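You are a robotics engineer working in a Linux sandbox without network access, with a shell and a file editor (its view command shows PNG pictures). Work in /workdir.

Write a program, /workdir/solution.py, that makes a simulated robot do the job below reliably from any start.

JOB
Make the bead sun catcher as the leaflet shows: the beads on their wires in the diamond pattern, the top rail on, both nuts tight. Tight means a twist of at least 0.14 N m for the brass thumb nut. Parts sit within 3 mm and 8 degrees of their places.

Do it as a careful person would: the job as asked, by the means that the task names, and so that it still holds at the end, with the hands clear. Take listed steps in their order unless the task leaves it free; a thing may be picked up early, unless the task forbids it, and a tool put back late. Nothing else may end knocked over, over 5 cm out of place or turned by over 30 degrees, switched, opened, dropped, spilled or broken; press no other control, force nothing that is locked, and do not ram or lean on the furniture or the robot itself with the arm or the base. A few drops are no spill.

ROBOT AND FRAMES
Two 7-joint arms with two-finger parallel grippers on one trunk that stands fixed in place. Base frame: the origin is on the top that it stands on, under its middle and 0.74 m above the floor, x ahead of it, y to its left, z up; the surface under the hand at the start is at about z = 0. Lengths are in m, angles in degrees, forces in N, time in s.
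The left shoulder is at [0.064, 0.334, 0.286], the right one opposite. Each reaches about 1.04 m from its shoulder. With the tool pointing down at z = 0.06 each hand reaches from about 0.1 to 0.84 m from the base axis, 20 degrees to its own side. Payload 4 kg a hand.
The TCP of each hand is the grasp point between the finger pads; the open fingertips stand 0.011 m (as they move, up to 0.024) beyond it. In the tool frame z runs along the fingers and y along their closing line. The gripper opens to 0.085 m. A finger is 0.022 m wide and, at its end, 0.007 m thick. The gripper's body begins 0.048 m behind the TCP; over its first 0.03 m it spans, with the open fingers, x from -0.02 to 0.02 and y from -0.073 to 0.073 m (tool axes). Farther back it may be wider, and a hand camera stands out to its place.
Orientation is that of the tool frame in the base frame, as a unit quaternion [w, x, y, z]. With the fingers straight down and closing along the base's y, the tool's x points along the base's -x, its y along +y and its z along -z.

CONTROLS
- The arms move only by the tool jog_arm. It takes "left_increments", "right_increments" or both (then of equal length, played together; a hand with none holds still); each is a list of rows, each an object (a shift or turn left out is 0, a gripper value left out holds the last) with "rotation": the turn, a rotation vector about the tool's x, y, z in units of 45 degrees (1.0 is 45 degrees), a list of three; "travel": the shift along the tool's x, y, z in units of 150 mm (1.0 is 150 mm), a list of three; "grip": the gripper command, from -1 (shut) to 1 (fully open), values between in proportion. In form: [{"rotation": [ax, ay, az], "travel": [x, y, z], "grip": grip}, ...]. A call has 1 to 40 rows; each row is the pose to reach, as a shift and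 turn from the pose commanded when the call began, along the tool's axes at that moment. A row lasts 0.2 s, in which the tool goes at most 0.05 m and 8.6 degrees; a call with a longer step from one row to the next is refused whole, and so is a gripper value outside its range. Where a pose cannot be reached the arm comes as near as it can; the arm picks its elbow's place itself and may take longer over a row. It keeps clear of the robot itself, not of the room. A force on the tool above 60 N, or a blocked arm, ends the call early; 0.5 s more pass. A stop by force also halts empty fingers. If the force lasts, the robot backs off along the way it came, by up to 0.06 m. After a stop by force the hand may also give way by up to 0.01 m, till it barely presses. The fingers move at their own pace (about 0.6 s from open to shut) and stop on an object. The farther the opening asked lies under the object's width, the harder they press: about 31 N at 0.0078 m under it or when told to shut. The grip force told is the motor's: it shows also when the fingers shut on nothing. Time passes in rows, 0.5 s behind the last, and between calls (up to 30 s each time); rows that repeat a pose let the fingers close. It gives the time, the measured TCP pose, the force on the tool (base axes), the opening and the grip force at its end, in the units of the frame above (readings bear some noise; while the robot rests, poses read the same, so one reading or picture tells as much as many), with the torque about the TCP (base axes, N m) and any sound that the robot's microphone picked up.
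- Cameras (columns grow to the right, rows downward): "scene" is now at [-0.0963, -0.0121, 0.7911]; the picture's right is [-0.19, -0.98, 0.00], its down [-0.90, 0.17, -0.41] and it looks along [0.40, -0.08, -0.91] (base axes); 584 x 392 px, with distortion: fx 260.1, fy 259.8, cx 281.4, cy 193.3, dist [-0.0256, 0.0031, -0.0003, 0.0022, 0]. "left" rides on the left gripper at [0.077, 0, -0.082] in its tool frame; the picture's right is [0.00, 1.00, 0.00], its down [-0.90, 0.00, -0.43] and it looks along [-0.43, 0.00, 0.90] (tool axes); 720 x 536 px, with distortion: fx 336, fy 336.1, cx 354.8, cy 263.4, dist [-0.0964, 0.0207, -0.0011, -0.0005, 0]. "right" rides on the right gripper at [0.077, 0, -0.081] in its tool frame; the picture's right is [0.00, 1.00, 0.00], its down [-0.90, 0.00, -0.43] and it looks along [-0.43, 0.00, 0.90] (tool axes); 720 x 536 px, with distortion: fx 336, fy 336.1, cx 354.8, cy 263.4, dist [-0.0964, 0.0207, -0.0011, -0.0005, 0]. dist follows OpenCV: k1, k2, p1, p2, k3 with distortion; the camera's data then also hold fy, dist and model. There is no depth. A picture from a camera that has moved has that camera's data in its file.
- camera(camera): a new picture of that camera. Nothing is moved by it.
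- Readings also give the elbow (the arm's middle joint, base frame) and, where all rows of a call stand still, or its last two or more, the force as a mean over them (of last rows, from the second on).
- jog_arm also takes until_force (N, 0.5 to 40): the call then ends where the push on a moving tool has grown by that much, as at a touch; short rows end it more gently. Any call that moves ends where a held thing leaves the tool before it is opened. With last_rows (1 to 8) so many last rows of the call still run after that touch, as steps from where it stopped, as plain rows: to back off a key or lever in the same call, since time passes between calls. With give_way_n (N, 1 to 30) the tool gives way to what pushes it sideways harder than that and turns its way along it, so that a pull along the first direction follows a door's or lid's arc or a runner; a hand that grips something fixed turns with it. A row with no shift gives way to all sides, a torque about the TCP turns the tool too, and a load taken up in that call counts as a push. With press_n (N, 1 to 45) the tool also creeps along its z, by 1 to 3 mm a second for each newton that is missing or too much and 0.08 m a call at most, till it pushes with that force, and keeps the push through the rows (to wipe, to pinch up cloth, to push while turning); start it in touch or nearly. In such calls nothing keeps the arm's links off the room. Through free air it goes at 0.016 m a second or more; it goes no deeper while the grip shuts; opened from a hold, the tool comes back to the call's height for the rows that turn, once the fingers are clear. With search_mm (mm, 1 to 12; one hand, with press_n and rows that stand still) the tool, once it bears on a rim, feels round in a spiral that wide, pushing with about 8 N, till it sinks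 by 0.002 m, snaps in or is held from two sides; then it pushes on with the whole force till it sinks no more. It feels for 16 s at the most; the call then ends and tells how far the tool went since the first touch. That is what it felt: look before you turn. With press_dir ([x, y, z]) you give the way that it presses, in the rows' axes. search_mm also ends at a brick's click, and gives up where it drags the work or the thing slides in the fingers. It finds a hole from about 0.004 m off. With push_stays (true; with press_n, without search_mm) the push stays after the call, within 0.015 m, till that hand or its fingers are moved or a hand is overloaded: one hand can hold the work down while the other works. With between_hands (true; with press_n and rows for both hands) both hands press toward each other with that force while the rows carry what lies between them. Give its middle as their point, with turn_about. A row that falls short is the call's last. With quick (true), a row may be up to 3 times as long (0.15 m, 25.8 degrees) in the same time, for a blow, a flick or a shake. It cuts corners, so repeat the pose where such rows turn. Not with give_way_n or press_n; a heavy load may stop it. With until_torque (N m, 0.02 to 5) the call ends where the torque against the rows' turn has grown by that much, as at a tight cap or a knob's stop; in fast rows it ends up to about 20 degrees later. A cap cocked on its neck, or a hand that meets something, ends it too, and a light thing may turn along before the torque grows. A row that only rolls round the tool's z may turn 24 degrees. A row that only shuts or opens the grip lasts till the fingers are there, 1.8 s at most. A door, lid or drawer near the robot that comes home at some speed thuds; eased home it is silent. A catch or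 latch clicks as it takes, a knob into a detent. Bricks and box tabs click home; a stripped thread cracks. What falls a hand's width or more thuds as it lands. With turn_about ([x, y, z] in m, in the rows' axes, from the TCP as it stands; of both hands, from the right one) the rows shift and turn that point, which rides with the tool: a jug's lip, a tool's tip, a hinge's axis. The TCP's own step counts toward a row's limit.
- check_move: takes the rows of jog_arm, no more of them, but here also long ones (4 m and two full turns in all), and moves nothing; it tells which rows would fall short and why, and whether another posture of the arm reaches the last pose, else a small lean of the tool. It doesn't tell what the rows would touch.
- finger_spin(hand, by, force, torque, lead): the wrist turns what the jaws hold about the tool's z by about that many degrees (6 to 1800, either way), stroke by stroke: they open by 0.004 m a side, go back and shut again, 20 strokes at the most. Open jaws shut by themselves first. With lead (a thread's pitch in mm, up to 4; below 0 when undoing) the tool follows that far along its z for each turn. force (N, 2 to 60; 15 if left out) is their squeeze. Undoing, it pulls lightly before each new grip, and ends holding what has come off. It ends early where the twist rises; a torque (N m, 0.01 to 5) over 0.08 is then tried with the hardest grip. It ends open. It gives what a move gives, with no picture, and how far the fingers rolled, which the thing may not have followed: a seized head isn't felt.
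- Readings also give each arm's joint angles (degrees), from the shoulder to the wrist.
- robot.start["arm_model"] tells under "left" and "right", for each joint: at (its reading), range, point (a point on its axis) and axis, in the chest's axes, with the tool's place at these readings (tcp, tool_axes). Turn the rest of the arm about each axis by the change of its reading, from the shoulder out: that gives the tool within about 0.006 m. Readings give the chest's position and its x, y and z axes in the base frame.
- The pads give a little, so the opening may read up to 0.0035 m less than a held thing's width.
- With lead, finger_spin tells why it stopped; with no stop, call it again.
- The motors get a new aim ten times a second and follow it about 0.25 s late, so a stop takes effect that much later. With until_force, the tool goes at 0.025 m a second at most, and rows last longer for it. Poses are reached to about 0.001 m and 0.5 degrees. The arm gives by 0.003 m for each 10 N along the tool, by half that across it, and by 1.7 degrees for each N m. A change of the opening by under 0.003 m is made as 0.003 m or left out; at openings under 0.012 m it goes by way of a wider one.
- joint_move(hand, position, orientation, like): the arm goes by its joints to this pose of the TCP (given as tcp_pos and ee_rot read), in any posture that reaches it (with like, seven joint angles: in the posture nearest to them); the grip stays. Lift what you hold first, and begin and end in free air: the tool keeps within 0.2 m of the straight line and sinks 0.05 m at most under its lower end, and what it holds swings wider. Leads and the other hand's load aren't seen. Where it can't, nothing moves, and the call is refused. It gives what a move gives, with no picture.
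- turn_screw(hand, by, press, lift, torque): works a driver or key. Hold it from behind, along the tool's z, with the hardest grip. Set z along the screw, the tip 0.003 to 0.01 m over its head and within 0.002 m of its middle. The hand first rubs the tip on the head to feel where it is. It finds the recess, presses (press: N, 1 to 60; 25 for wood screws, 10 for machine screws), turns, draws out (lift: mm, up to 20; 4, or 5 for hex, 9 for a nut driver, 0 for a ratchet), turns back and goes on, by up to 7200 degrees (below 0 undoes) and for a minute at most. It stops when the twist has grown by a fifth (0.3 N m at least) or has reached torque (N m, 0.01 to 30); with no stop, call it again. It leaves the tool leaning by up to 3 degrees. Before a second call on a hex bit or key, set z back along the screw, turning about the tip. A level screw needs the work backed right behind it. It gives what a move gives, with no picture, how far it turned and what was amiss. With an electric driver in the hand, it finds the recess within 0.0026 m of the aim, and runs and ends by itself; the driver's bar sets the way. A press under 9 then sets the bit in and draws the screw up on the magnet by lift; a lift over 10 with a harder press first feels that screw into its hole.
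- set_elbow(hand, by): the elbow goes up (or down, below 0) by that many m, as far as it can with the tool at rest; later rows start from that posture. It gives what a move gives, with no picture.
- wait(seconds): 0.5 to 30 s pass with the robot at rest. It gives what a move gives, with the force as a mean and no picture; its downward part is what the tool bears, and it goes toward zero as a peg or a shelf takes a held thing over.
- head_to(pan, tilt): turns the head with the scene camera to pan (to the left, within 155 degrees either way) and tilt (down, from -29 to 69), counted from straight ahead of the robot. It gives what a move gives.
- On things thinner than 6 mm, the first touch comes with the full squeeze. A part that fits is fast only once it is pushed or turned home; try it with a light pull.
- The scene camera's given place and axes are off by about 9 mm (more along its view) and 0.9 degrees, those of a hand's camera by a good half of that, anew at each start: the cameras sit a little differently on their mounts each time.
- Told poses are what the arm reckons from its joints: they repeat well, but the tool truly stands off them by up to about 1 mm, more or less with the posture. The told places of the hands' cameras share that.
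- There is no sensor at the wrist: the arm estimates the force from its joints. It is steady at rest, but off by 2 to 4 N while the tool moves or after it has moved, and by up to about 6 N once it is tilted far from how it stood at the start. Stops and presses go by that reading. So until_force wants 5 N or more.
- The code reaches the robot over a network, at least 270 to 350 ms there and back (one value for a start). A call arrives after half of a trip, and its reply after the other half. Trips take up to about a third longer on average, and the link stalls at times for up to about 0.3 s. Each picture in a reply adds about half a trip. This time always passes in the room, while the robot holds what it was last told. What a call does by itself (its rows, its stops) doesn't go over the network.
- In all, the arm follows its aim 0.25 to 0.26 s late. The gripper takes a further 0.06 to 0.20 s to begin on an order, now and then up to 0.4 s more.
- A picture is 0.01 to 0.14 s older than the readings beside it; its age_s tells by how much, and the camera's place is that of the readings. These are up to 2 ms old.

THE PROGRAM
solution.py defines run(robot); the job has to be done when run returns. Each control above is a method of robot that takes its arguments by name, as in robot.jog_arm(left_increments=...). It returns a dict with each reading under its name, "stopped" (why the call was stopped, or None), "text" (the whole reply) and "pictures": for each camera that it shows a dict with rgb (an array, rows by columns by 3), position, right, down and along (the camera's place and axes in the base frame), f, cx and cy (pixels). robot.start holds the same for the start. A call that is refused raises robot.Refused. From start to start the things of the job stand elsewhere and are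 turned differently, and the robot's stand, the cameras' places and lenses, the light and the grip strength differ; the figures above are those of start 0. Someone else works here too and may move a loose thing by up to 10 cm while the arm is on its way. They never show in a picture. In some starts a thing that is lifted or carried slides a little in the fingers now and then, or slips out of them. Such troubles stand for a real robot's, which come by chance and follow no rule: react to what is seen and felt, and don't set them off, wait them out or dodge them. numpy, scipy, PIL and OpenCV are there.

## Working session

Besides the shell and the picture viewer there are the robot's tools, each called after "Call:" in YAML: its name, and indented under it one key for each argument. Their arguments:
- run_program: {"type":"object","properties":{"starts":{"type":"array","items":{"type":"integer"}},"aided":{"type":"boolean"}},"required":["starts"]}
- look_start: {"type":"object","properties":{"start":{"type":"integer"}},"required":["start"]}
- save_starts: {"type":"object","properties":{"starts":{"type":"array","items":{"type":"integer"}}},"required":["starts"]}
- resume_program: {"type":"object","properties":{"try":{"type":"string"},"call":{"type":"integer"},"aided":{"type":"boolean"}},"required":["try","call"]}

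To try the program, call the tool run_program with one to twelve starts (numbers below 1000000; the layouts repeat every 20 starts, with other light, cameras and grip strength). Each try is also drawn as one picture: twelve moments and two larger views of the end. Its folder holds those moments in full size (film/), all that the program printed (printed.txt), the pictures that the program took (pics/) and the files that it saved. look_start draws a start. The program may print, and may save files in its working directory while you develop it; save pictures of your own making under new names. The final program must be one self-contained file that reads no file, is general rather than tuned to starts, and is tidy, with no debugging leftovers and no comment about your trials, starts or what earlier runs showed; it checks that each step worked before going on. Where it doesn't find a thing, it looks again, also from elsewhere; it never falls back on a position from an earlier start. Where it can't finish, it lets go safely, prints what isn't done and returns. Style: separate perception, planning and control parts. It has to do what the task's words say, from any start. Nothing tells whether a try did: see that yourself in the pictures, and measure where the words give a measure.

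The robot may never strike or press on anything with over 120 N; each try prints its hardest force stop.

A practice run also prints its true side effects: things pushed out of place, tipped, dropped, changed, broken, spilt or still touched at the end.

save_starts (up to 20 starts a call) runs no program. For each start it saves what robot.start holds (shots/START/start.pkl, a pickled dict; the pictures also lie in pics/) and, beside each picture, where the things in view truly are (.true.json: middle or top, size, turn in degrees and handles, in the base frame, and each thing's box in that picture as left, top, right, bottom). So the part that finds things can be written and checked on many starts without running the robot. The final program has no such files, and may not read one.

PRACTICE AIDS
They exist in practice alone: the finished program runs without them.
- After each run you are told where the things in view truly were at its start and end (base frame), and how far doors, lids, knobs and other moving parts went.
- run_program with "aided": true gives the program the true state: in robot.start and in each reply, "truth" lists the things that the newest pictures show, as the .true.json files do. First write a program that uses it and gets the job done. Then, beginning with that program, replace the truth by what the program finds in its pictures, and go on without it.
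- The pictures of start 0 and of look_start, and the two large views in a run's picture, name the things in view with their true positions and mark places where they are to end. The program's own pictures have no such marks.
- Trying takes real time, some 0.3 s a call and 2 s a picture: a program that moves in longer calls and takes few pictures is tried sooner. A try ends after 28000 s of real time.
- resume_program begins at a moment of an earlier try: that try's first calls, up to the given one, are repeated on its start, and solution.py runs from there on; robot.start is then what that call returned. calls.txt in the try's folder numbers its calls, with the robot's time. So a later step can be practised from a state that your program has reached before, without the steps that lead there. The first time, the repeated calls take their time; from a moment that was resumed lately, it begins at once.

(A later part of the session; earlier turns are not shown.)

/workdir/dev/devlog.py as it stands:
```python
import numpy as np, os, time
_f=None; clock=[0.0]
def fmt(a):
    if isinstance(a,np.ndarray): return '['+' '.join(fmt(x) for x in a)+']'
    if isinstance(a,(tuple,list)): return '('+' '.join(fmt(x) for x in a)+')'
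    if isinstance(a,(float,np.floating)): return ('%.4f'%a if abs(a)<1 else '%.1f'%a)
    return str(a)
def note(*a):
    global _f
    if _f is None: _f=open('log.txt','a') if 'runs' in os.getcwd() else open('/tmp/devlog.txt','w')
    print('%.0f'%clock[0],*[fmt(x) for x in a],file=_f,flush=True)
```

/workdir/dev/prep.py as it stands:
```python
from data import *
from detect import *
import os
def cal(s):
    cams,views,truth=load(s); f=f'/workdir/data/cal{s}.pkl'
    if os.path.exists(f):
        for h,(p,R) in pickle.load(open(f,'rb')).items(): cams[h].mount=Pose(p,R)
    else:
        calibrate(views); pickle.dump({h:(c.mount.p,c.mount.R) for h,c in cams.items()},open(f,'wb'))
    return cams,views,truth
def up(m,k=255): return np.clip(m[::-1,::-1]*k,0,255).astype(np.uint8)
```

```bash
cd /workdir; cat dev/geo.py dev/model.py
```

```text
import functools
import itertools

import cv2
import numpy as np
from scipy.optimize import least_squares
from scipy.spatial import ConvexHull
from scipy.spatial.transform import Rotation
from devlog import note  # dev

# ======================================================================================
# Geometry
# ======================================================================================

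UP = np.array([0.0, 0.0, 1.0])


def unit(v):
    return v / np.linalg.norm(v, axis=-1, keepdims=True)


def turn(vector, degrees=1.0):
    """Rotation matrix about a vector, by its length times the given degrees."""
    return cv2.Rodrigues(np.radians(degrees) * np.asarray(vector, float))[0]


def angle_between(a, b):
    return np.degrees(np.arccos(np.clip(unit(a) @ unit(b), -1, 1)))


def heading(v):
    return np.degrees(np.arctan2(v[1], v[0]))


def level(degrees):
    """Horizontal unit vector with the given heading."""
    return np.array([np.cos(np.radians(degrees)), np.sin(np.radians(degrees)), 0.0])


def wrap(degrees):
    return (degrees + 180) % 360 - 180


class Pose:
    """A rigid motion: the place p and the axes R (columns) of a frame."""

    def __init__(self, p=(0, 0, 0), R=None):
        self.p = np.array(p, float)
        self.R = np.eye(3) if R is None else R

    def __call__(self, points):
        return np.asarray(points) @ self.R.T + self.p

    def __matmul__(self, other):
        return Pose(self(other.p), self.R @ other.R)

    def inverse(self):
        return Pose(-self.R.T @ self.p, self.R.T)

    def shifted(self, shift):
        return Pose(self.p + shift, self.R)

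    @property
    def axis(self):
        return self.R[:, 2]


def along(place, axis):
    """Pose of a round thing whose z lies along the axis."""
    z = unit(np.asarray(axis, float))
    y = unit(np.cross(z, [1, 0, 0] if abs(z[2]) > 0.7 else -UP))
    return Pose(place, np.stack([np.cross(y, z), y, z], 1))


def ring(radius, z, count=24, x=0.0):
    a = np.arange(count) * 2 * np.pi / count
    return np.stack([x + radius * np.cos(a), radius * np.sin(a), np.full(count, z)], 1)


class Convex:
    """A convex body, kept as its corners and as its faces' planes."""

    def __init__(self, points):
        self.points = np.asarray(points, float)
        self.hull = ConvexHull(self.points)
        self.planes = np.unique(self.hull.equations.round(6), axis=0)
        self.middle = (self.points.min(0) + self.points.max(0)) / 2
        self.radius = np.linalg.norm(self.points - self.middle, axis=1).max()

    def coarse(self):
        return np.vstack([self.points, self.surface(0.03)])

    def distance(self, points):
        """How far the points lie outside the body, at the least."""
        return (points @ self.planes[:, :3].T + self.planes[:, 3]).max(1)

    def hides(self, eye, points, margin):
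        """Which points lie behind the body, grown by the margin, as seen from the eye."""
        rays = points - eye
        to_middle = self.middle - eye
        aside = np.linalg.norm(np.cross(unit(rays), to_middle), axis=1)
        near = aside < self.radius + margin
        if near.any():
            rate = rays[near] @ self.planes[:, :3].T
            gap = margin - (self.planes[:, :3] @ eye + self.planes[:, 3])
            when = gap / np.where(np.abs(rate) < 1e-12, 1e-12, rate)
            enter = np.where(rate < 0, when, 0).max(1)
            near[near] = enter < np.where(rate >= 0, when, 1).min(1).clip(max=1)
        return near

    def surface(self, spacing):
        """Points spread over the body's surface."""
        points = []
        for corners in self.points[self.hull.simplices]:
            n = int(np.linalg.norm(corners - np.roll(corners, 1, 0), axis=1).max() / spacing) + 1
            i, j = np.tril_indices(n + 1)
            points.append(np.stack([n - i, i - j, j], 1) @ corners / n)
        points = np.vstack(points)
        return points[np.unique(np.round(points / spacing), axis=0, return_index=True)[1]]


def box(xs, ys, zs):
    return Convex(list(itertools.product(xs, ys, zs)))


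def lathe(profile, count=24, x=0.0):
    """A round body from (z, radius) pairs."""
    return Convex(np.vstack([ring(radius, z, count, x) for z, radius in profile]))
from geo import *  # dev

# ======================================================================================
# The kit and the hand (lengths in m; a part's origin is its middle, its z the bore)
# ======================================================================================

ROWS = (("blue", "white", "red", "white", "blue"),
        ("white", "red", "yellow", "red", "white"),
        ("blue", "white", "red", "white", "blue"))
WIRES = (-0.058, -0.029, 0.0, 0.029, 0.058)
POSTS = (-0.098, 0.098)
MAT_TOP = 0.010
BASE_HEIGHT, WIRE_LENGTH, POST_LENGTH = 0.024, 0.079, 0.092
BEAD_HEIGHT, SPACER_HEIGHT, RAIL_HEIGHT, NUT_HEIGHT = 0.022, 0.068, 0.012, 0.016


class Mark:
    """A closed line on a face: a hole's rim (dark inside) or the face's own border."""

    def __init__(self, points, normal, hole):
        self.points, self.normal, self.hole = points, np.array(normal, float), hole


class Shape:
    def __init__(self, name, bodies, marks):
        self.name, self.bodies, self.marks = name, bodies, marks
        self.points = np.vstack([body.points for body in bodies])
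        self.radius = np.linalg.norm(self.points, axis=1).max()
        self.skin = np.vstack([body.surface(0.004) for body in bodies])


def end_marks(z, rim, bore, chamfer, x=0.0):
    """The marks of a bored end face; it faces the way of z's sign."""
    side = np.sign(z)
    marks = [Mark(ring(bore, z - side * chamfer, 16, x), side * UP, True)]
    return marks + ([Mark(ring(rim, z), side * UP, False)] if rim else [])


def face_mark(xs, ys, z):
    corners = [(xs[0], ys[0], z), (xs[1], ys[0], z), (xs[1], ys[1], z), (xs[0], ys[1], z)]
    return Mark(np.array(corners), np.sign(z + 1e-9) * UP, False)


def bead_shape(radius=0.012, half=BEAD_HEIGHT / 2, flat=0.0082, bore=0.0022):
    heights = np.linspace(-1, 1, 7)
    body = lathe([(half * h, radius - (radius - flat) * h * h) for h in heights])
    return Shape("bead", [body], end_marks(half, flat, bore, 0.001) + end_marks(-half, flat, bore, 0.001))


def spacer_shape(radius=0.0109, half=SPACER_HEIGHT / 2, bore=0.0035, bevel=0.0008, sink=0.001):
    body = lathe([(-half, radius - bevel), (bevel - half, radius), (half - bevel, radius), (half, radius - bevel)])
    return Shape("spacer", [body], end_marks(half, radius - bevel, bore, sink) + end_marks(-half, radius - bevel, bore, sink))


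def nut_shape(head=0.0108, collar=0.0067, half=NUT_HEIGHT / 2, under=-0.0018, bore=0.0033, bevel=0.0005):
    bodies = [lathe([(under, head - bevel), (under + bevel, head), (half - bevel, head), (half, head - bevel)]),
              lathe([(-half, collar - bevel / 2), (bevel / 2 - half, collar), (under, collar)])]
    return Shape("nut", bodies, end_marks(half, head - bevel, bore, 0.0005) + end_marks(-half, collar - bevel / 2, bore, 0.0005))


def rail_shape(length=0.115, width=0.014, half=RAIL_HEIGHT / 2, small=0.0025, large=0.0036, wires=WIRES, posts=POSTS):
    xs, ys = (-length, length), (-width, width)
    marks = []
    for z in (-half, half):
        marks.append(face_mark(xs, ys, z))
        for x in wires + posts:
            marks += end_marks(z, 0, large if x in posts else small, 0, x)
    return Shape("rail", [box(xs, ys, (-half, half))], marks)


def base_shape(length=0.12, width=0.036, bevel=0.003, height=BASE_HEIGHT, wire=0.0015, post=0.0028, wire_length=WIRE_LENGTH,
               post_length=POST_LENGTH, wires=WIRES, posts=POSTS):
    """The base's origin is the middle of its top face."""
    corner = [[length - bevel, width - bevel, height / 2 - bevel]] + bevel * unit(np.array(list(itertools.product((0, 1), repeat=3))[1:]))
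    bodies = [Convex(np.vstack([corner * signs for signs in itertools.product((-1, 1), repeat=3)]) - height / 2 * UP)]
    bodies += [lathe([(0, wire), (wire_length - 0.003, wire), (wire_length, 0.0003)], 10, x) for x in wires]
    bodies += [lathe([(0, post), (post_length - 0.002, post), (post_length, post - 0.001)], 12, x) for x in posts]
    return Shape("base", bodies, [])


def mat_shape(length=0.31, width=0.14, apart=0.057, out=0.09, thick=0.0045, long=0.0245, high=0.007):
    """The mat and the two rests on it. Its origin is the middle of its top, its y points to the robot."""
    rests = [box((x - thick, x + thick), (out - long, out + long), (0, high)) for x in (-apart, apart)]
    return Shape("mat", [box((-length, length), (-width, width), (-MAT_TOP, 0))] + rests,
                 [face_mark((-length, length), (-width, width), 0.0)])


def leaflet_shape(length=0.21, slope=0.297, lean=26):
    """A tent card. Its origin is the middle of its near foot, its y points to the robot."""
    back, high = slope * np.sin(np.radians(lean)), slope * np.cos(np.radians(lean))
    return Shape("leaflet", [Convex([(x, y, z) for x in (-length, length) for y, z in ((0, 0), (-back, high), (-2 * back, 0))])], [])


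BEAD, SPACER, NUT = bead_shape(), spacer_shape(), nut_shape()
RAIL, BASE, MAT, LEAFLET = rail_shape(), base_shape(), mat_shape(), leaflet_shape()

MAX_OPENING = 0.085
PAD_HALF_WIDTH = 0.011
CAMERA_MOUNT = Pose([0.077, 0, -0.0818], turn([0, 1, 0], -25.49) @ turn(UP, 90))


def fingertip(opening):
    """How far the fingertips stand beyond the TCP."""
    return np.sqrt(0.0575 ** 2 - (opening / 2 - 0.0057) ** 2) - 0.033


def finger_bodies(opening, travel=0.0):
    """The fingers in the tool frame, with the room they sweep in closing by the travel."""
    tip, face, bodies = fingertip(opening), opening / 2, []
    reach = fingertip(opening - travel)
    for side in (-1, 1):
        pad = [(face, reach), (face + 0.0075, reach), (face + 0.012, tip - 0.02),
               (face + 0.018, tip - 0.038), (face, tip - 0.038)]
        link = [(face, tip - 0.038), (face + 0.022, tip - 0.032), (0.073, -0.07), (0.07, -0.095), (0.008, -0.075)]
        for outline, half in ((pad, PAD_HALF_WIDTH), (link, 0.0195)):
            bodies.append(Convex([(x, side * y, z) for x in (-half, half) for y, z in outline]))
    return bodies


HAND_BODIES = [box((-0.03, 0.03), (-0.04, 0.04), (-0.09, -0.062)),
               lathe([(-0.36, 0.048), (-0.145, 0.048), (-0.085, 0.04)], 12),
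               box((-0.063, -0.03), (-0.024, 0.024), (-0.125, -0.085)),
               box((0.03, 0.094), (-0.032, 0.032), (-0.175, -0.14)),
               box((0.03, 0.1), (-0.016, 0.016), (-0.12, -0.074))]
ARM_FOOT = lathe([(0, 0.052), (0.36, 0.052)])
TRUNK_BODIES = [lathe([(0, 0.055), (0.045, 0.055)]), lathe([(0, 0.05), (0.12, 0.05)]), lathe([(0, 0.02), (0.7, 0.02)])]
```

```bash
cd /workdir; cat dev/plan.py dev/t_plan.py
```

```text
from world import *  # dev

# ======================================================================================
# Planning
# ======================================================================================

DOWNWARD = np.diag([1.0, -1.0, -1.0])
HOVER = 0.065
WIDTHS = {BEAD: 0.024, SPACER: 0.022, NUT: 0.022, RAIL: 0.028}
TILTS = (0, 10, -10, 20, -20, 30, -30, 37, -37, 45, 53, 60, 66)
# where on the pad a part may be pinched: across it, in from its tip, and what that costs
PAD_SPOTS = ((0, 0.007, 0), (0, 0.0045, 0.3), (0.003, 0.0045, 0.5), (-0.003, 0.0045, 0.5),
             (0.0065, 0.0035, 1.2), (-0.0065, 0.0035, 1.2))
# the room left beside the fingers, how much wider than the part they open, and what that costs
FITS = ((0.005, 0.014, 0), (0.0025, 0.009, 0.8), (0.001, 0.005, 2.0))


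def attitude(yaw, tilt=0.0, roll=0.0):
    """Tool axes: the camera's side points to yaw and is raised by tilt; roll lifts one finger."""
    return turn(UP, yaw) @ DOWNWARD @ turn([roll, tilt, 0])


def attitude_angles(R):
    lean = np.cross(-UP, R[:, 2])
    lean *= angle_between(-UP, R[:, 2]) / max(np.linalg.norm(lean), 1e-9)
    upright = turn(-lean) @ R
    roll, tilt, _ = lean @ upright
    return np.array([heading(upright[:, 0]), tilt, roll])


def hover_over(tool, distance=HOVER):
    return tool.shifted(distance * unit(UP - tool.axis))


class Arm:
    """Kinematics of one arm: a ball shoulder, an elbow and a ball wrist."""

    def __init__(self, model, chest):
        self.at, self.limits = np.array(model["at"]), np.array(model["range"])
        self.points, self.axes = np.array(model["point"]) + chest, np.array(model["axis"])
        self.tool_at = Pose(np.array(model["tcp"]) + chest, np.array(model["tool_axes"]).T)
        self.shoulder, self.foot = self.points[1], self.points[0]
        self.side = np.sign(self.shoulder[1])
        self.lengths = np.linalg.norm(np.diff([*self.points[1::2], self.tool_at.p], axis=0), axis=1)
        R, signs = np.eye(3), []
        for axis, angle in zip(self.axes, self.at):
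            signs.append(np.round((R.T @ axis)[1:].sum()))
            R = turn(axis, angle) @ R
        self.signs, self.tool_in_wrist = np.array(signs), R.T @ self.tool_at.R
        self.swivels = self.side * np.radians([12, 25, 40, 55, -12])

    def tool(self, joints):
        pose = Pose()
        for point, axis, change in zip(self.points, self.axes, joints - self.at):
            R = turn(axis, change)
            pose = pose @ Pose(point - R @ point, R)
        return pose @ self.tool_at

    def joints(self, tool):
        """Joint angles for the pose, one row for each elbow swivel; None if the wrist can't get there."""
        upper, lower, hand = self.lengths
        to_wrist = tool.p - hand * tool.axis - self.shoulder
        span, way = np.linalg.norm(to_wrist), unit(to_wrist)
        out = (upper ** 2 - lower ** 2 + span ** 2) / (2 * span)
        if abs(out) >= upper:
            return None
        above = unit(UP - way[2] * way)
        bend = np.outer(np.cos(self.swivels), above) + np.outer(np.sin(self.swivels), np.cross(above, way))
        elbow = out * way + np.sqrt(upper ** 2 - out ** 2) * bend
        first, second = unit(elbow), unit(to_wrist - elbow)
        hinge = unit(np.cross(first, second))
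        upper_R, lower_R = (np.stack([np.cross(hinge, z), hinge, z], 2) for z in (first, second))
        wrist_R = lower_R.transpose(0, 2, 1) @ tool.R @ self.tool_in_wrist.T
        return np.degrees(np.c_[zyz(upper_R), np.arccos((first * second).sum(1)), zyz(wrist_R)]) * self.signs

    def posture(self, tools):
        """(strain, joint angles at the first pose) of the easiest way to take all the poses; None if there is none."""
        rows = [self.joints(tool) for tool in tools]
        if any(row is None for row in rows):
            return None
        rows = np.array(rows)
        room = np.minimum(rows - self.limits[:, 0], self.limits[:, 1] - rows).min(0)
        room[np.ptp(rows, axis=0) > 100] = 0
        strain = (np.clip(1 - room / [25, 20, 25, 10, 25, 15, 40], 0, 1) ** 2).sum(1) + 0.1 * np.arange(len(room))
        strain += 0.5 * np.clip(1 - np.abs(rows[..., [1, 5]]).min(0) / 15, 0, 1).sum(1)
        strain[(room < [6, 6, 6, 2, 6, 5, 12]).any(1)] = np.inf
        best = strain.argmin()
        return (strain[best], rows[0, best]) if np.isfinite(strain[best]) else None


def zyz(R):
    return np.c_[np.arctan2(R[:, 1, 2], R[:, 0, 2]), np.arccos(R[:, 2, 2].clip(-1, 1)), np.arctan2(R[:, 2, 1], -R[:, 2, 0])]


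@functools.cache
def hand_points(opening, travel=0.0):
    """Points on the hand in the tool frame."""
    fingers = [body.surface(0.003 if body.radius < 0.035 else 0.005) for body in finger_bodies(opening, travel)]
    rest = [body.surface(0.005 if body.radius < 0.1 else 0.012) for body in HAND_BODIES]
    return np.vstack(fingers + rest).astype(np.float32)


class Terrain:
    """The height of everything on the table, for telling whether the hand is clear of it."""

    CELL, CORNER, SIZE = 0.001, np.array([-0.1, -0.75]), (900, 1500)

    def __init__(self, world, arms, but=None):
        self.heights = np.zeros(self.SIZE, np.float32)
        for part in [world.mat] + world.things(but):
            for body in part.shape.bodies:
                self.add(body, part.pose)
        for arm in arms:
            self.add(ARM_FOOT, Pose(arm.foot * [1, 1, 0]))
        for body in TRUNK_BODIES:
            self.add(body, Pose())
        for shift in itertools.product((0, self.CELL), repeat=2):
            cells = self.cells(world.clutter + shift)
            self.heights[cells] = np.maximum(self.heights[cells], 0.04)
        self.grown = {}

    def cells(self, points):
        return tuple(((points[:, :2] - self.CORNER) / self.CELL + 0.5).astype(int).clip(0, np.array(self.SIZE) - 1).T)

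    def add(self, body, pose):
        rows, columns = (slice(index.min(), index.max() + 1) for index in self.cells(pose(body.points)))
        xy = np.stack(np.mgrid[rows, columns], -1) * self.CELL + self.CORNER
        normals = body.planes[:, :3] @ pose.R.T
        rise = np.where(np.abs(normals[:, 2]) < 1e-6, 1e-6, normals[:, 2])
        limits = (normals @ pose.p - body.planes[:, 3] - xy @ normals[:, :2].T) / rise
        top, bottom = limits[..., rise > 0].min(-1), limits[..., rise < 0].max(-1)
        self.heights[rows, columns] = np.maximum(self.heights[rows, columns], np.where(top >= bottom, top, 0))

    def headroom(self, points, margin):
        """The least height of the points over what lies within the margin beside them."""
        if margin not in self.grown:
            self.grown[margin] = cv2.dilate(self.heights, disc(round(margin / self.CELL)))
        return (points[:, 2] - self.grown[margin][self.cells(points)]).min()

    def clear(self, tools, points, margin):
        return all(self.headroom(tool(points), margin) > 0.0015 for tool in tools)


class Move:
    """One part's trip: the hand, where it grips, and where it lets go (on a slot's pin, or on the mat)."""

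    def __init__(self, hand, part, grasp, width, opening):
        self.hand, self.part, self.grasp, self.width, self.opening = hand, part, grasp, width, opening
        self.held = grasp.inverse() @ part.pose
        self.slot = self.release = None
        self.cost = 0.0


def grasps(part):
    """(cost, tool pose, width) of the ways to pinch a part."""
    width, pose = WIDTHS[part.shape], part.pose
    if part.shape is RAIL:
        upper = np.sign(pose.axis[2])
        for way, x, tilt in itertools.product((1, -1), (0, 0.0145, 0.0435, 0.075, -0.0145, -0.0435, -0.075), (0, 12, -12)):
            R = pose.R * [way, -way * upper, -upper] @ turn([0, tilt, 0])
            depth = 0.004 - PAD_HALF_WIDTH * np.sin(np.radians(abs(tilt)))
            yield abs(x) * 25 + abs(tilt) / 12, Pose(pose([x, 0, 0]) - R[:, 2] * (fingertip(width) - depth), R), width
        return
    upright = abs(pose.axis[2]) > 0.97
    if part.shape is SPACER:
        places = [(0.02 * np.sign(pose.axis[2]), 0)] if upright else [(0.018, 0), (-0.018, 0), (0, 0.3)]
    else:
        places = [(0.0, 0)] if part.shape is BEAD else [(0.003, 0)] + [(0.001, 0.2)] * (upright and pose.axis[2] < 0)
    sides = [(yaw, width) for yaw in (range(0, 360, 10) if upright else heading(pose.axis) + np.array([0, 180]))]
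    if part.shape is BEAD and not upright:
        sides += [(heading(pose.axis) + yaw, BEAD_HEIGHT + 0.003) for yaw in (90, 270)]
    for (z, extra), (yaw, width), tilt in itertools.product(places, sides, TILTS):
        R = attitude(yaw, tilt)
        for x, depth, cost in PAD_SPOTS:
            if not (x and abs(tilt) < 20 and upright):
                yield extra + cost + (tilt / 60) ** 2, Pose(pose([0, 0, z]) - R @ [x, 0, fingertip(width) - depth], R), width


def top_in_hand(shape, held):
    """The direction, in the tool frame, that has to point up when the held part goes on."""
    if shape is NUT:
        return held.axis
    pinch = np.array([0, 0, fingertip(WIDTHS[shape])])
    if shape is SPACER and abs((pinch - held.p) @ held.axis) > 0.012:
        return held.axis * np.sign((pinch - held.p) @ held.axis)
    return -held.axis * np.sign(held.axis[2] + 1e-9)


def tilt_for(direction):
    """The tool's tilt at which a direction of the tool frame points up."""
    return np.degrees(np.arctan2(direction[0], -direction[2]))


def release_heights(slot):
    """(height of the part's middle over the base, cost) of where a part may be let go on its pin."""
    seat, half = slot.local.p[2], slot.shape.points[:, 2].max()
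    if slot.shape is NUT:
        return [(slot.pin_length + half - 0.002, 0)]
    depths = {BEAD: (0.034, 0.026, 0.018), SPACER: (0.07, 0.045, 0.03), RAIL: (0.03,)}[slot.shape]
    return [(max(seat + 0.001, slot.pin_length + half - depth), 0.5 * k) for k, depth in enumerate(depths)]


def entry_pose(slot, base, held, R, gap):
    """The tool pose with the held part's lower end the gap above the tip of the slot's pin."""
    middle = base([slot.local.p[0], 0, slot.pin_length + slot.shape.points[:, 2].max() + gap])
    return Pose(middle - R @ held.p, R)


class Planner:
    """Chooses the hand, the grip and the way of letting go for the next part."""

    def __init__(self, world, hands):
        self.world, self.hands = world, hands
        self.failed = []

    def terrain(self, but=None):
        return Terrain(self.world, [hand.arm for hand in self.hands], but)

    def ruled_out(self, hand, tool):
        return any(hand is other and np.linalg.norm(tool.p - pose.p) < 0.015
                   and np.linalg.norm(pose_change(pose, tool)[3:]) < np.radians(16) for other, pose in self.failed)

    def reach(self, hand, tool, hover):
        """(strain, joint angles) for coming down to a pose; None if the hand can't."""
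        if self.ruled_out(hand, tool):
            return None
        return hand.arm.posture([tool, hover, hover.shifted(0.07 * UP)])

    def best_move(self, parts, slot, hands=None):
        """The cheapest move that brings one of the parts to the slot, or nearer to being fit for it."""
        best = None
        for part in sorted(parts, key=lambda part: -abs(part.pose.axis[2])):
            move = self.move_for(part, slot, hands or self.hands, best.cost if best else np.inf)
            best = move or best
        return best

    def move_for(self, part, slot, hands, limit):
        terrain, endings, best = self.terrain(but=part), {}, None
        for cost, grasp, width in sorted(grasps(part), key=lambda option: option[0]):
            if cost >= limit:
                break
            fits = self.room_for(terrain, grasp, width)
            for hand in hands if fits else ():
                posture = self.reach(hand, grasp, hover_over(grasp))
                if not posture:
                    continue
                margin, opening, tightness = fits
                move = Move(hand, part, grasp, width, opening)
                move.cost = (cost + tightness + posture[0] + hand.effort(posture[1])
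                             + 8 * max(0, -hand.arm.side * grasp.p[1] - 0.1))
                if move.cost >= limit:
                    continue
                top = top_in_hand(part.shape, move.held)
                key = hand.name, tuple(np.round(np.r_[move.held.p, top / 20], 3))
                if key not in endings:
                    endings[key] = self.endings(move, slot, terrain)
                for end_cost, joints, release, goal in endings[key]:
                    total = move.cost + end_cost + abs(joints[6] - posture[1][6]) / 250
                    if total < limit:
                        limit, best = total, (move, release, goal)
        if best:
            move, move.release, move.slot = best
            move.cost = limit
            return move
        return None

    @staticmethod
    def room_for(terrain, grasp, width):
        """(margin, opening, cost) of the roomiest way to bring the fingers to a grasp; None if there is none."""
        path = [hover_over(grasp, distance) for distance in (0, 0.01, 0.025, 0.045, HOVER)]
        found = None
        for margin, wider, cost in reversed(FITS):
            if not terrain.clear(path, hand_points(width + wider, wider), margin):
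                break
            found = margin, width + wider, cost
        return found

    def endings(self, move, slot, terrain):
        """(cost, joint angles, tool pose, slot or None) of the ways to let go of the part that the move holds."""
        options = self.on_pin(move, slot, terrain) if slot else []
        return options or self.on_mat(move, terrain)

    def on_pin(self, move, slot, terrain):
        top, base = top_in_hand(slot.shape, move.held), self.world.base.pose
        tilt = tilt_for(top)
        if abs(top[1]) > 0.3 or abs(tilt) > 62 or slot.shape is NUT and (abs(tilt) > 3 or abs(move.held.p[0]) > 0.001):
            return []
        points, options = hand_points(move.width + 0.008, 0.008), []
        for yaw in (0, 180) if slot.shape is RAIL else range(0, 360, 15):
            R = attitude(heading(base.R[:, 0]) + yaw, tilt)
            hover = entry_pose(slot, base, move.held, R, 0.015)
            for height, cost in release_heights(slot):
                release = Pose(base([slot.local.p[0], 0, height]) - R @ move.held.p, R)
                if terrain.clear([release], points, 0.003):
                    posture = self.reach(move.hand, release, hover)
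                    if posture:
                        cost += posture[0] + 1.5 * (tilt / 45) ** 2 + 8 * max(0, -move.hand.arm.side * release.p[1] - 0.1)
                        options.append((cost, posture[1], release, slot))
                    break
        return options

    def on_mat(self, move, terrain):
        """Ways to put the part on a free spot of the mat: upright if that can be done, else lying."""
        shape, held = move.part.shape, move.held
        top = top_in_hand(shape, held)
        slack = (0,) if shape in (SPACER, RAIL) else (0, 12, -12)
        ways = [(tilt_for(top) + off, 5 + abs(off) / 10) for off in slack if abs(top[1]) < 0.3]
        if shape is not RAIL:
            ways += [(wrap(tilt_for(top) + quarter + off), 10 + abs(off) / 10) for quarter in (90, -90) for off in slack]
        if abs(top[1]) >= 0.3:
            ways = [(0, 10)]
        points, options = hand_points(move.width + 0.012, 0.012), []
        for tilt, cost in ways:
            R = attitude(0, tilt)
            under = -((held(shape.points) @ R.T)[:, 2]).min()
            drop = max(0.0005, 0.002 - under - (points @ R.T)[:, 2].min())
            if drop > 0.005 or (options and cost > options[0][0] + 2):
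                continue
            for spot, yaw in itertools.product(self.free_spots(terrain, shape, move.hand), range(0, 360, 30)):
                R = attitude(yaw, tilt)
                release = Pose(np.r_[(spot - R @ held.p)[:2], spot[2] + under + drop], R)
                hover = hover_over(release)
                roomy = terrain.headroom(release(held(shape.skin)), 0.012) > 0
                if roomy and terrain.clear([release, hover], points, 0.005):
                    posture = self.reach(move.hand, release, hover)
                    if posture:
                        options.append((cost + 300 * drop + posture[0], posture[1], release, None))
        return options

    def free_spots(self, terrain, shape, hand):
        """Up to three places on the mat, within the hand's easy reach, with the most room around them."""
        if not hasattr(terrain, "room"):
            flat = np.abs(terrain.heights - MAT_TOP) < 0.001
            terrain.room = cv2.distanceTransform(flat.astype(np.uint8), cv2.DIST_L2, 5)[::5, ::5] * terrain.CELL
        xy = np.stack(np.indices(terrain.room.shape), -1) * 5 * terrain.CELL + terrain.CORNER
        easy = (np.linalg.norm(xy - hand.arm.shoulder[:2], axis=2) > 0.28) & (hand.arm.side * xy[..., 1] > -0.15)
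        room, spots_found = terrain.room * easy, []
        while len(spots_found) < 3 and room.max() > 0.028:
            spot = xy[np.unravel_index(room.argmax(), room.shape)]
            spots_found.append(np.r_[spot, MAT_TOP])
            room[np.linalg.norm(xy - spot, axis=2) < 0.06] = 0
        return spots_found
import sys; sys.path.insert(0,'/workdir/dev')
from prep import *
from plan import *
import types
SH={s.name:s for s in(BEAD,SPACER,NUT,RAIL,BASE,MAT,LEAFLET)}
def pk(p): return (p.shape.name,p.colour,p.pose.p,p.pose.R,p.score)
def un(t): return Part(SH[t[0]],t[1],Pose(t[2],t[3]),t[4])
def world(s):
    f=f'/workdir/data/world{s}.pkl'
    if not os.path.exists(f):
        cams,views,truth=cal(s); w=World(views); pickle.dump(([pk(p) for p in [w.mat,w.leaflet,w.base]+w.loose],w.clutter),open(f,'wb'))
    P,c=pickle.load(open(f,'rb')); w=World.__new__(World); w.mat,w.leaflet,w.base,*w.loose=map(un,P); w.clutter=c; w.filled=[]
    return w
class H:
    def __init__(s,n,S): s.name=n; s.arm=Arm(S['arm_model'][n],np.array(S['chest position']))
    def effort(s,q): return 0
if __name__=='__main__':
  for s in eval(sys.argv[1]):
    w=world(s); S=pickle.load(open(f'/workdir/shots/{s}/start.pkl','rb')); hands=[H(n,S) for n in('left','right')]; P=Planner(w,hands); out=[]; t0=time.time(); tm=0
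    inv=[sum(p.shape is k for p in w.loose) for k in(BEAD,SPACER,NUT,RAIL)]
    for step in assembly_steps():
        for slot in step:
            for k in range(4):
                t=time.time(); m=P.best_move(w.spare(slot),slot); tm=max(tm,time.time()-t)
                if not m:
                    out.append(f'FAIL {slot.label} '+str([(p.pose.p.round(3).tolist(),round(p.pose.axis[2],2)) for p in w.spare(slot)]).replace('np.float64','')); w.filled.append(slot)
                    if w.spare(slot): w.loose.remove(w.spare(slot)[0])
                    break
                if m.cost>2.2: out.append(f"{m.part.name.replace(' bead','')}({m.part.pose.p[0]:.2f},{m.part.pose.p[1]:.2f},{angle_between(m.part.pose.axis,UP):.0f}){m.hand.name[0]} t{attitude_angles(m.grasp.R)[1]:.0f}>{attitude_angles(m.release.R)[1]:.0f}{'' if m.slot else 'MAT'} c{m.cost:.1f}")
                if m.slot: w.loose.remove(m.part); w.filled.append(slot); break
                m.part.pose=m.release@m.held; m.part.pose=standing_pose(m.part) or m.part.pose
    print(s,inv,'%.0fs/%.0f'%(time.time()-t0,tm),' | '.join(out),flush=True)
```

```bash
cd /workdir; cat dev/world.py dev/percep.py
```

```text
from detect import *  # dev

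# ======================================================================================
# Perception: what is known of the table
# ======================================================================================


class Slot:
    """A place in the sun catcher: which part belongs there, on which pin, and how high its middle sits."""

    def __init__(self, shape, colour, x, height, pin_length, label):
        self.shape, self.colour, self.label = shape, colour, label
        self.local, self.pin_length = Pose([x, 0, height]), pin_length

    def takes(self, part):
        return part.shape is self.shape and part.colour == self.colour


def assembly_steps():
    """The leaflet's steps, each a list of slots that may be filled in any order."""
    steps = [[Slot(BEAD, colour, x, (row + 0.5) * BEAD_HEIGHT, WIRE_LENGTH, f"{colour} bead of row {row + 1}, wire {k + 1}")
              for k, (colour, x) in enumerate(zip(colours, WIRES))] for row, colours in enumerate(ROWS)]
    steps.append([Slot(SPACER, "brown", x, SPACER_HEIGHT / 2, POST_LENGTH, f"spacer {k + 1}") for k, x in enumerate(POSTS)])
    steps.append([Slot(RAIL, "wood", 0, SPACER_HEIGHT + RAIL_HEIGHT / 2, POST_LENGTH, "top rail")])
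    steps.append([Slot(NUT, "gold", x, SPACER_HEIGHT + RAIL_HEIGHT + NUT_HEIGHT / 2, POST_LENGTH, f"nut {k + 1}")
                  for k, x in enumerate(POSTS)])
    return steps


class World:
    """The mat, the leaflet, the base, the loose parts and the slots that are filled."""

    def __init__(self, views):
        self.filled = []
        self.mat = find_mat(views)
        self.leaflet = find_leaflet(views, self.mat)
        self.base = find_base(views, [self.leaflet])
        self.loose = find_rail(views, self.mat, self.fixed())
        self.loose += discover(views, self.mat, self.things())
        refine_mounts(views, [self.base] + self.loose)
        self.mat = find_mat(views)
        self.survey(views)
        self.clutter = find_clutter(views, self.mat, self.things())

    def seated(self, slot):
        return Part(slot.shape, slot.colour, self.base.pose @ slot.local)

    def fixed(self):
        return [self.leaflet, self.base] + [self.seated(slot) for slot in self.filled]

    def things(self, but=None):
        return self.fixed() + [part for part in self.loose if part is not but]

    def spare(self, slot):
        return [part for part in self.loose if slot.takes(part)]

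    def survey(self, views):
        """Forget the loose parts and find everything anew."""
        self.loose = []
        if not self.follow_base(views):
            self.refind_base(views)
        if all(slot.shape is not RAIL for slot in self.filled):
            self.loose = find_rail(views, self.mat, self.fixed())
        self.loose += discover(views, self.mat, self.things())

    def follow_base(self, views, held=()):
        """Bring the base's place up to date; False if it doesn't show where it was."""
        others = [part for part in self.things() if part is not self.base] + list(held)
        base = fit(self.base.at(levelled(self.base.pose)), views, (0.01, 0.01, 0.0005), (0.1, 0.1, 2), others, reach=9)
        if base.score > 0.36:
            self.base = base
        return base.score > 0.36

    def refind_base(self, views, held=()):
        base = find_base(views, [self.leaflet] + list(held))
        if base.pose.R[:, 0] @ self.base.pose.R[:, 0] < 0:
            base = base.at(base.pose @ Pose(R=turn(UP, 180)))
        before, self.base = self.base, base
        if not self.follow_base(views, held):
            self.base = before
        return self.base is not before

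    def review(self, view):
        """Drop the loose parts that are gone from the view, and add those that are new in it."""
        for part in list(self.loose):
            shows, weight = agreement(part, [view], self.things(but=part))
            if weight > 0.7 and shows < 0.7 and view.scale(part.pose.p) > 800:
                self.loose.remove(part)
        if all(part.shape is not RAIL for part in self.things()):
            self.loose += find_rail([view], self.mat, self.things())
        self.loose += discover([view], self.mat, self.things())

    def sharpen(self, part, view):
        """Measure a loose part in a close view; False if it isn't there as expected."""
        others = self.things(but=part)
        if part.shape is RAIL:
            seen = fit(part, [view], (0.005, 0.005, 0.001), (2, 2, 2), others, reach=8)
        else:
            seen = settle(part, [view], others, 8, 0.0005)
            if part.shape is BEAD:
                turned = best_first(settle(part.at(along(seen.pose.p, axis)), [view], others, 4, 0.001)
                                    for axis, _ in resting_ways(BEAD))[0]
                seen = turned if turned.score > seen.score + 0.08 else seen
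        note("sharpen", part.name, part.pose.p, seen.pose.p, seen.pose.axis, seen.score, agreement(seen, [view], others))  # dev
        if seen.score < 0.36 or agreement(seen, [view], others)[0] < 0.9:
            self.loose.remove(part)
            return False
        part.pose, part.score = seen.pose, seen.score
        return True

    def measure_held(self, part, view):
        """The part between the fingers as the view shows it, or None. It may have slid or swung on the pads."""
        reach = 10 if part.shape is BEAD else 14
        swing = 3 if part.shape is RAIL else 6
        options = dict(shift=(0.004, 0.001, 0.004), tilt=(1, swing, 1), axes=view.tool.R)
        seen = fit(fit(part, [view], reach=reach, **options), [view], **options)
        if seen.score < 0.5:
            slid = [part.at(Pose(part.pose.p + view.tool.R @ [x, 0, z], turn(view.tool.R[:, 1], angle) @ part.pose.R))
                    for x, z, angle in itertools.product((-0.006, 0, 0.006), (-0.006, 0, 0.006), (-15, 0, 15))]
            other = fit(best_first(fit(guess, [view], reach=reach, **options) for guess in slid)[0], [view], **options)
            seen = other if other.score > seen.score + 0.06 else seen
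        return seen if seen.score > 0.3 and agreement(seen, [view], ())[0] > 0.9 else None

    def height_error(self, slot, views):
        """How far above its seat the slot's part sits; None if it doesn't show on its pin."""
        part = self.seated(slot)
        others = [other for other in self.things() if other is not self.base
                  and np.linalg.norm(other.pose.p - part.pose.p) > 1e-6]
        guesses = [fit(part.at(part.pose.shifted(rise * UP)), views, (0.001, 0.001, 0.005), (1, 1, 0.5), others, reach=5)
                   for rise in (0, 0.007, 0.014)]
        seen = max(guesses, key=lambda guess: guess.score - 4 * abs(guess.pose.p[2] - part.pose.p[2]))
        note("seat", slot.label, (seen.pose.p - part.pose.p) * 1000, seen.score, agreement(seen, views, others))  # dev
        if seen.score > 0.3 and agreement(seen, views, others)[0] > 0.9:
            return seen.pose.p[2] - part.pose.p[2]
        return None


def levelled(base_pose):
    return Pose(np.r_[base_pose.p[:2], MAT_TOP + BASE_HEIGHT], turn(UP, heading(base_pose.R[:, 0])))
from model import *  # dev

# ======================================================================================
# Perception: pictures
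# ======================================================================================

WORK_AREA = ((0.03, 0.60), (-0.58, 0.60))
# hue range (degrees) and least chroma in the plane (log R/G, log G/B)
HUES = {"red": (-25, 24, 0.42), "orange": (42, 68, 0.8), "gold": (66, 100, 0.55), "green": (115, 175, 0.35),
        "blue": (205, 265, 0.33), "wood": (42, 80, 0.24), "brown": (10, 62, 0.26)}


def in_work_area(points):
    (x0, x1), (y0, y1) = WORK_AREA
    return (points[..., 0] > x0) & (points[..., 0] < x1) & (points[..., 1] > y0) & (points[..., 1] < y1)


def disc(radius):
    return cv2.getStructuringElement(cv2.MORPH_ELLIPSE, (2 * radius + 1, 2 * radius + 1))


def sample(image, uv, interpolation=cv2.INTER_LINEAR):
    uv = np.asarray(uv, np.float32)
    flat = uv.reshape(len(uv), -1, 2)
    values = cv2.remap(image, flat, None, interpolation, borderMode=cv2.BORDER_REPLICATE)
    return values.reshape(uv.shape[:-1] + image.shape[2:])


class Camera:
    """A hand's camera: its lens, its place on the hand and its colour cast."""

    def __init__(self, picture):
        self.focal = np.array([picture["f"], picture.get("fy", picture["f"])], float)
        self.centre = np.array([picture["cx"], picture["cy"]], float)
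        self.dist = np.array(picture.get("dist", np.zeros(5)), float)
        self.height, self.width = picture["rgb"].shape[:2]
        self.mount = CAMERA_MOUNT
        self.casts = []
        u, v = np.meshgrid(np.arange(0, self.width + 8, 8.0), np.arange(0, self.height + 8, 8.0))
        coarse = self.directions(np.stack([u, v], -1).reshape(-1, 2)).reshape(u.shape + (3,))
        pixels = np.stack(np.meshgrid(np.arange(self.width), np.arange(self.height)), -1)
        self.rays = sample(coarse.astype(np.float32), pixels / 8)

    def pixels(self, points):
        """Where points, given in the camera's frame, show."""
        k1, k2, p1, p2, k3 = self.dist
        xy = points[..., :2] / np.maximum(points[..., 2:], 1e-3)
        x, y = xy[..., 0], xy[..., 1]
        r2 = np.minimum(x * x + y * y, 4)
        radial = 1 + r2 * (k1 + r2 * (k2 + r2 * k3))
        bent = np.stack([x * radial + 2 * p1 * x * y + p2 * (r2 + 2 * x * x),
                         y * radial + p1 * (r2 + 2 * y * y) + 2 * p2 * x * y], -1)
        return bent * self.focal + self.centre

    def directions(self, uv):
        rays = np.c_[(uv - self.centre) / self.focal, np.ones(len(uv))]
        for _ in range(12):
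            rays[:, :2] += (uv - self.pixels(rays)) / self.focal
        return rays


class View:
    """One picture of a hand's camera, sorted into colours."""

    def __init__(self, camera, rgb, tool, opening):
        self.camera, self.tool = camera, tool
        self.fingers = finger_bodies(opening) + HAND_BODIES[:1]
        free = self.clear_of(()) > 0
        ground = free & in_work_area(self.ground(MAT_TOP))
        ground = ground if ground.sum() > 1000 else free
        image = cv2.GaussianBlur(rgb.astype(np.float32), (0, 0), 0.6)
        typical = np.median(image[ground][::7], axis=0)
        if len(camera.casts) < 4:
            camera.casts.append(np.median(np.log((image[ground][::7] + 4) / (image[ground][::7, 1:2] + 4)), axis=0))
        image /= (np.exp(np.median(camera.casts, axis=0)) * typical[1]).astype(np.float32)
        self.light = image.mean(2)
        r, g, b = cv2.split(2 * np.sqrt(image + 0.1))
        self.features = cv2.merge([(r + g + b) / 3, 1.3 * (r - g), 1.3 * (g - b)])
        r, g, b = cv2.split(np.log(cv2.GaussianBlur(image, (0, 0), 0.8) + 0.06))
        self.tint = cv2.merge([r - g, g - b])
        self.masks = self._colour_masks()

    def clear_of(self, parts):
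        """Mask of the pixels that show neither the fingers nor the parts."""
        mask = np.ones((self.camera.height, self.camera.width), np.uint8)
        for bodies, pose in [(self.fingers, self.tool)] + [(part.shape.bodies, part.pose) for part in parts]:
            for body in bodies:
                points = (self.pose.inverse() @ pose)(body.points if body.radius < 0.04 else body.coarse)
                uv = self.camera.pixels(points[points[:, 2] > 0.02])
                if len(uv):
                    cv2.fillConvexPoly(mask, cv2.convexHull(uv.clip(-3000, 3000).astype(np.int32)), 0)
        return cv2.erode(mask, disc(3))

    def _colour_masks(self):
        chroma, hue = cv2.cartToPolar(self.tint[..., 0], self.tint[..., 1], angleInDegrees=True)
        masks = {name: ((hue - low) % 360 < high - low) & (chroma > least) for name, (low, high, least) in HUES.items()}
        small = cv2.morphologyEx(cv2.blur(self.light, (4, 4))[::4, ::4], cv2.MORPH_CLOSE, disc(2))
        around = cv2.resize(cv2.morphologyEx(small, cv2.MORPH_OPEN, disc(11)), self.light.shape[::-1])
        masks["wood"] &= (chroma < 0.95) & (self.light > 0.55)
        masks["brown"] &= (chroma < 0.95) & (self.light < 1.15) & (self.light > 0.1)
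        masks["white"] = (chroma < 0.24) & (self.light > 1.22 * np.maximum(around, 0.7))
        masks["plain"] = chroma < 0.17
        return {name: mask.astype(np.uint8) for name, mask in masks.items()}

    @property
    def pose(self):
        return self.tool @ self.camera.mount

    def project(self, points):
        return self.camera.pixels(self.pose.inverse()(points))

    def inside(self, uv, border=2):
        return ((uv > border) & (uv < np.array([self.camera.width, self.camera.height]) - 1 - border)).all(-1)

    def ground(self, z, uv=None):
        """Where the pixels' rays (by default all of them) meet the level z."""
        pose = self.pose
        rays = (self.camera.rays if uv is None else self.camera.directions(uv)) @ pose.R.T.astype(np.float32)
        return rays * (np.float32(z - pose.p[2]) / np.minimum(rays[..., 2:], -1e-3)) + pose.p.astype(np.float32)

    def scale(self, points):
        """Pixels per metre at the points."""
        return self.camera.focal[0] / np.maximum(self.pose.inverse()(points)[..., 2], 0.02)

    def sees(self, points, others=()):
        """Which points are in the picture and behind neither the fingers nor the other parts."""
        eye = self.pose.p
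        seen = self.inside(self.project(points))
        for bodies, pose in [(self.fingers, self.tool)] + [(part.shape.bodies, part.pose) for part in others]:
            if seen.any():
                back = pose.inverse()
                for body in bodies:
                    seen &= ~body.hides(back(eye), back(points), 0.0008)
        return seen


# ======================================================================================
# Perception: fitting a shape to the edges in pictures
# ======================================================================================

class Part:
    """A thing of the kit, where it is believed to be."""

    def __init__(self, shape, colour, pose, score=0.0):
        self.shape, self.colour, self.pose, self.score = shape, colour, pose, score

    def at(self, pose, score=0.0):
        return Part(self.shape, self.colour, pose, score)

    @property
    def tone(self):
        return "gold" if self.colour == "yellow" else self.colour

    @property
    def name(self):
        return f"{self.colour} bead" if self.shape is BEAD else self.shape.name


def walk(points, uv, spacing):
    """Even steps along a closed line: the points, their pixels and the outward normals there."""
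    ends, steps = np.roll(points, -1, 0), np.roll(uv, -1, 0) - uv
    lengths = np.linalg.norm(steps, axis=1) + 1e-9
    total = np.r_[0, np.cumsum(lengths)]
    count = int(np.clip(total[-1] / spacing, 8, 160))
    stations = (np.arange(count) + 0.5) * total[-1] / count
    k = np.searchsorted(total, stations) - 1
    share = ((stations - total[k]) / lengths[k])[:, None]
    winding = np.sign(np.sum(uv[:, 0] * steps[:, 1] - uv[:, 1] * steps[:, 0]))
    return points[k] + share * (ends[k] - points[k]), winding * steps[k, ::-1] * [1, -1] / lengths[k, None]


OUTLINE, BORDER, HOLE = range(3)


def contour(part, view, others):
    """The part's visible lines: points in the world, their normals in the picture, their kinds."""
    to_camera = view.pose.inverse() @ part.pose
    eye = to_camera.inverse().p
    if to_camera.p[2] < 0.02:
        return np.zeros((0, 3)), np.zeros((0, 2)), np.zeros(0, int)
    lines = []
    for body in part.shape.bodies:
        seen = to_camera(body.points)
        flat = seen[:, :2] / np.maximum(seen[:, 2:], 0.01) * view.camera.focal
        hull = cv2.convexHull(flat.astype(np.float32), returnPoints=False)[:, 0]
        lines.append(walk(body.points[hull], flat[hull], 3) + (OUTLINE, body))
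    for mark in part.shape.marks:
        if mark.normal @ unit(eye - mark.points.mean(0)) > (0.35 if mark.hole else 0.15):
            seen = to_camera(mark.points)
            flat = seen[:, :2] / np.maximum(seen[:, 2:], 0.01) * view.camera.focal
            lines.append(walk(mark.points, flat, 3 if mark.hole else 5) + (HOLE if mark.hole else BORDER, None))
    points, normals = (np.vstack([line[k] for line in lines]) for k in (0, 1))
    kinds = np.concatenate([np.full(len(line[0]), line[2]) for line in lines])
    keep = view.sees(part.pose(points), others)
    if len(part.shape.bodies) > 1:
        for body in part.shape.bodies:
            foreign = np.concatenate([np.full(len(line[0]), line[3] is not body) for line in lines])
            keep &= ~(foreign & body.hides(eye, points, -0.0006))
    return part.pose(points[keep]), normals[keep], kinds[keep]


def edge_evidence(part, view, others, reach):
    """Across each visible line: where edges lie, how likely each is the part's, and how the line follows the pose."""
    points, normals, kinds = contour(part, view, others)
    if len(points) < 6:
        return None
    uv = view.project(points)
    offsets = np.arange(-reach - 2, reach + 2.1, 0.5)
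    track = uv[:, None] + offsets[:, None] * normals[:, None]
    sideways = normals[:, None, ::-1] * [1, -1]
    profile = sum(sample(view.features, track + k * sideways) for k in (-1, 0, 1)) / 3
    slope = profile[:, 2:] - profile[:, :-2]
    strength = np.linalg.norm(slope, axis=2)
    before, here, after = strength[:, 2:-4], strength[:, 3:-3], strength[:, 4:-2]
    where = offsets[4:-4] + 0.25 * np.clip((after - before) / np.maximum(2 * here - before - after, 1e-6), -1, 1)
    likely = (here >= before) * (here > after) * here ** 2 / (here ** 2 + 0.07 ** 2)
    own = sample(view.masks[part.tone], track, cv2.INTER_NEAREST)
    likely[kinds == OUTLINE] *= (0.55 + 0.45 * own[:, :-8] - 0.25 * own[:, 8:] * own[:, :-8])[kinds == OUTLINE]
    likely[kinds == HOLE] *= slope[kinds == HOLE, 3:-3, 0] > 0
    pull = np.stack([((view.project(points + 1e-4 * e) - uv) * normals).sum(1) / 1e-4 for e in np.eye(3)], 1)
    return where, likely, np.c_[pull, np.cross(points - part.pose.p, pull)]


def pose_change(old, new, axes=np.eye(3)):
    return np.r_[(new.p - old.p) @ axes, cv2.Rodrigues(new.R @ old.R.T)[0][:, 0] @ axes]


def stepped(pose, step):
    return Pose(pose.p + step[:3], turn(np.degrees(step[3:])) @ pose.R)


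def snap_to_edges(evidence, prior, gone, reach):
    """The step that brings the lines onto their likeliest edges, and how well they then agree (0 to 1)."""
    where, likely, jacobian = (np.vstack(column) for column in zip(*evidence))
    step, rows = np.zeros(len(gone)), np.arange(len(where))
    for blur in np.geomspace(reach * 0.7, max(reach * 0.2, 0.6), 5):
        weights = likely * np.exp(-0.5 * ((where - (jacobian @ step)[:, None]) / blur) ** 2)
        best = weights.argmax(1)
        weight = weights[rows, best]
        weighted = jacobian.T * weight / (1 + blur) ** 2
        step = np.linalg.solve(weighted @ jacobian + prior, weighted @ where[rows, best] - prior @ gone)
    return step, weight.sum() / (len(weight) + 4)


def fit(part, views, shift, tilt, others=(), reach=4, axes=np.eye(3)):
    """Move the part onto its edges in the views. It may go by about shift (m) and tilt (degrees) along the axes."""
    frame = np.kron(np.eye(2), axes)
    prior = frame @ np.diag(1 / np.r_[shift, np.radians(tilt)] ** 2) @ frame.T
    start = part.pose
    others = [other for other in others if other is not part]
    for wide in (reach, max(reach / 2, 2), 2):
        evidence = [edges for edges in (edge_evidence(part, view, others, wide) for view in views) if edges]
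        if not evidence:
            return part.at(part.pose)
        step, score = snap_to_edges(evidence, prior, pose_change(start, part.pose), wide)
        part = part.at(stepped(part.pose, step), score)
    return part
```

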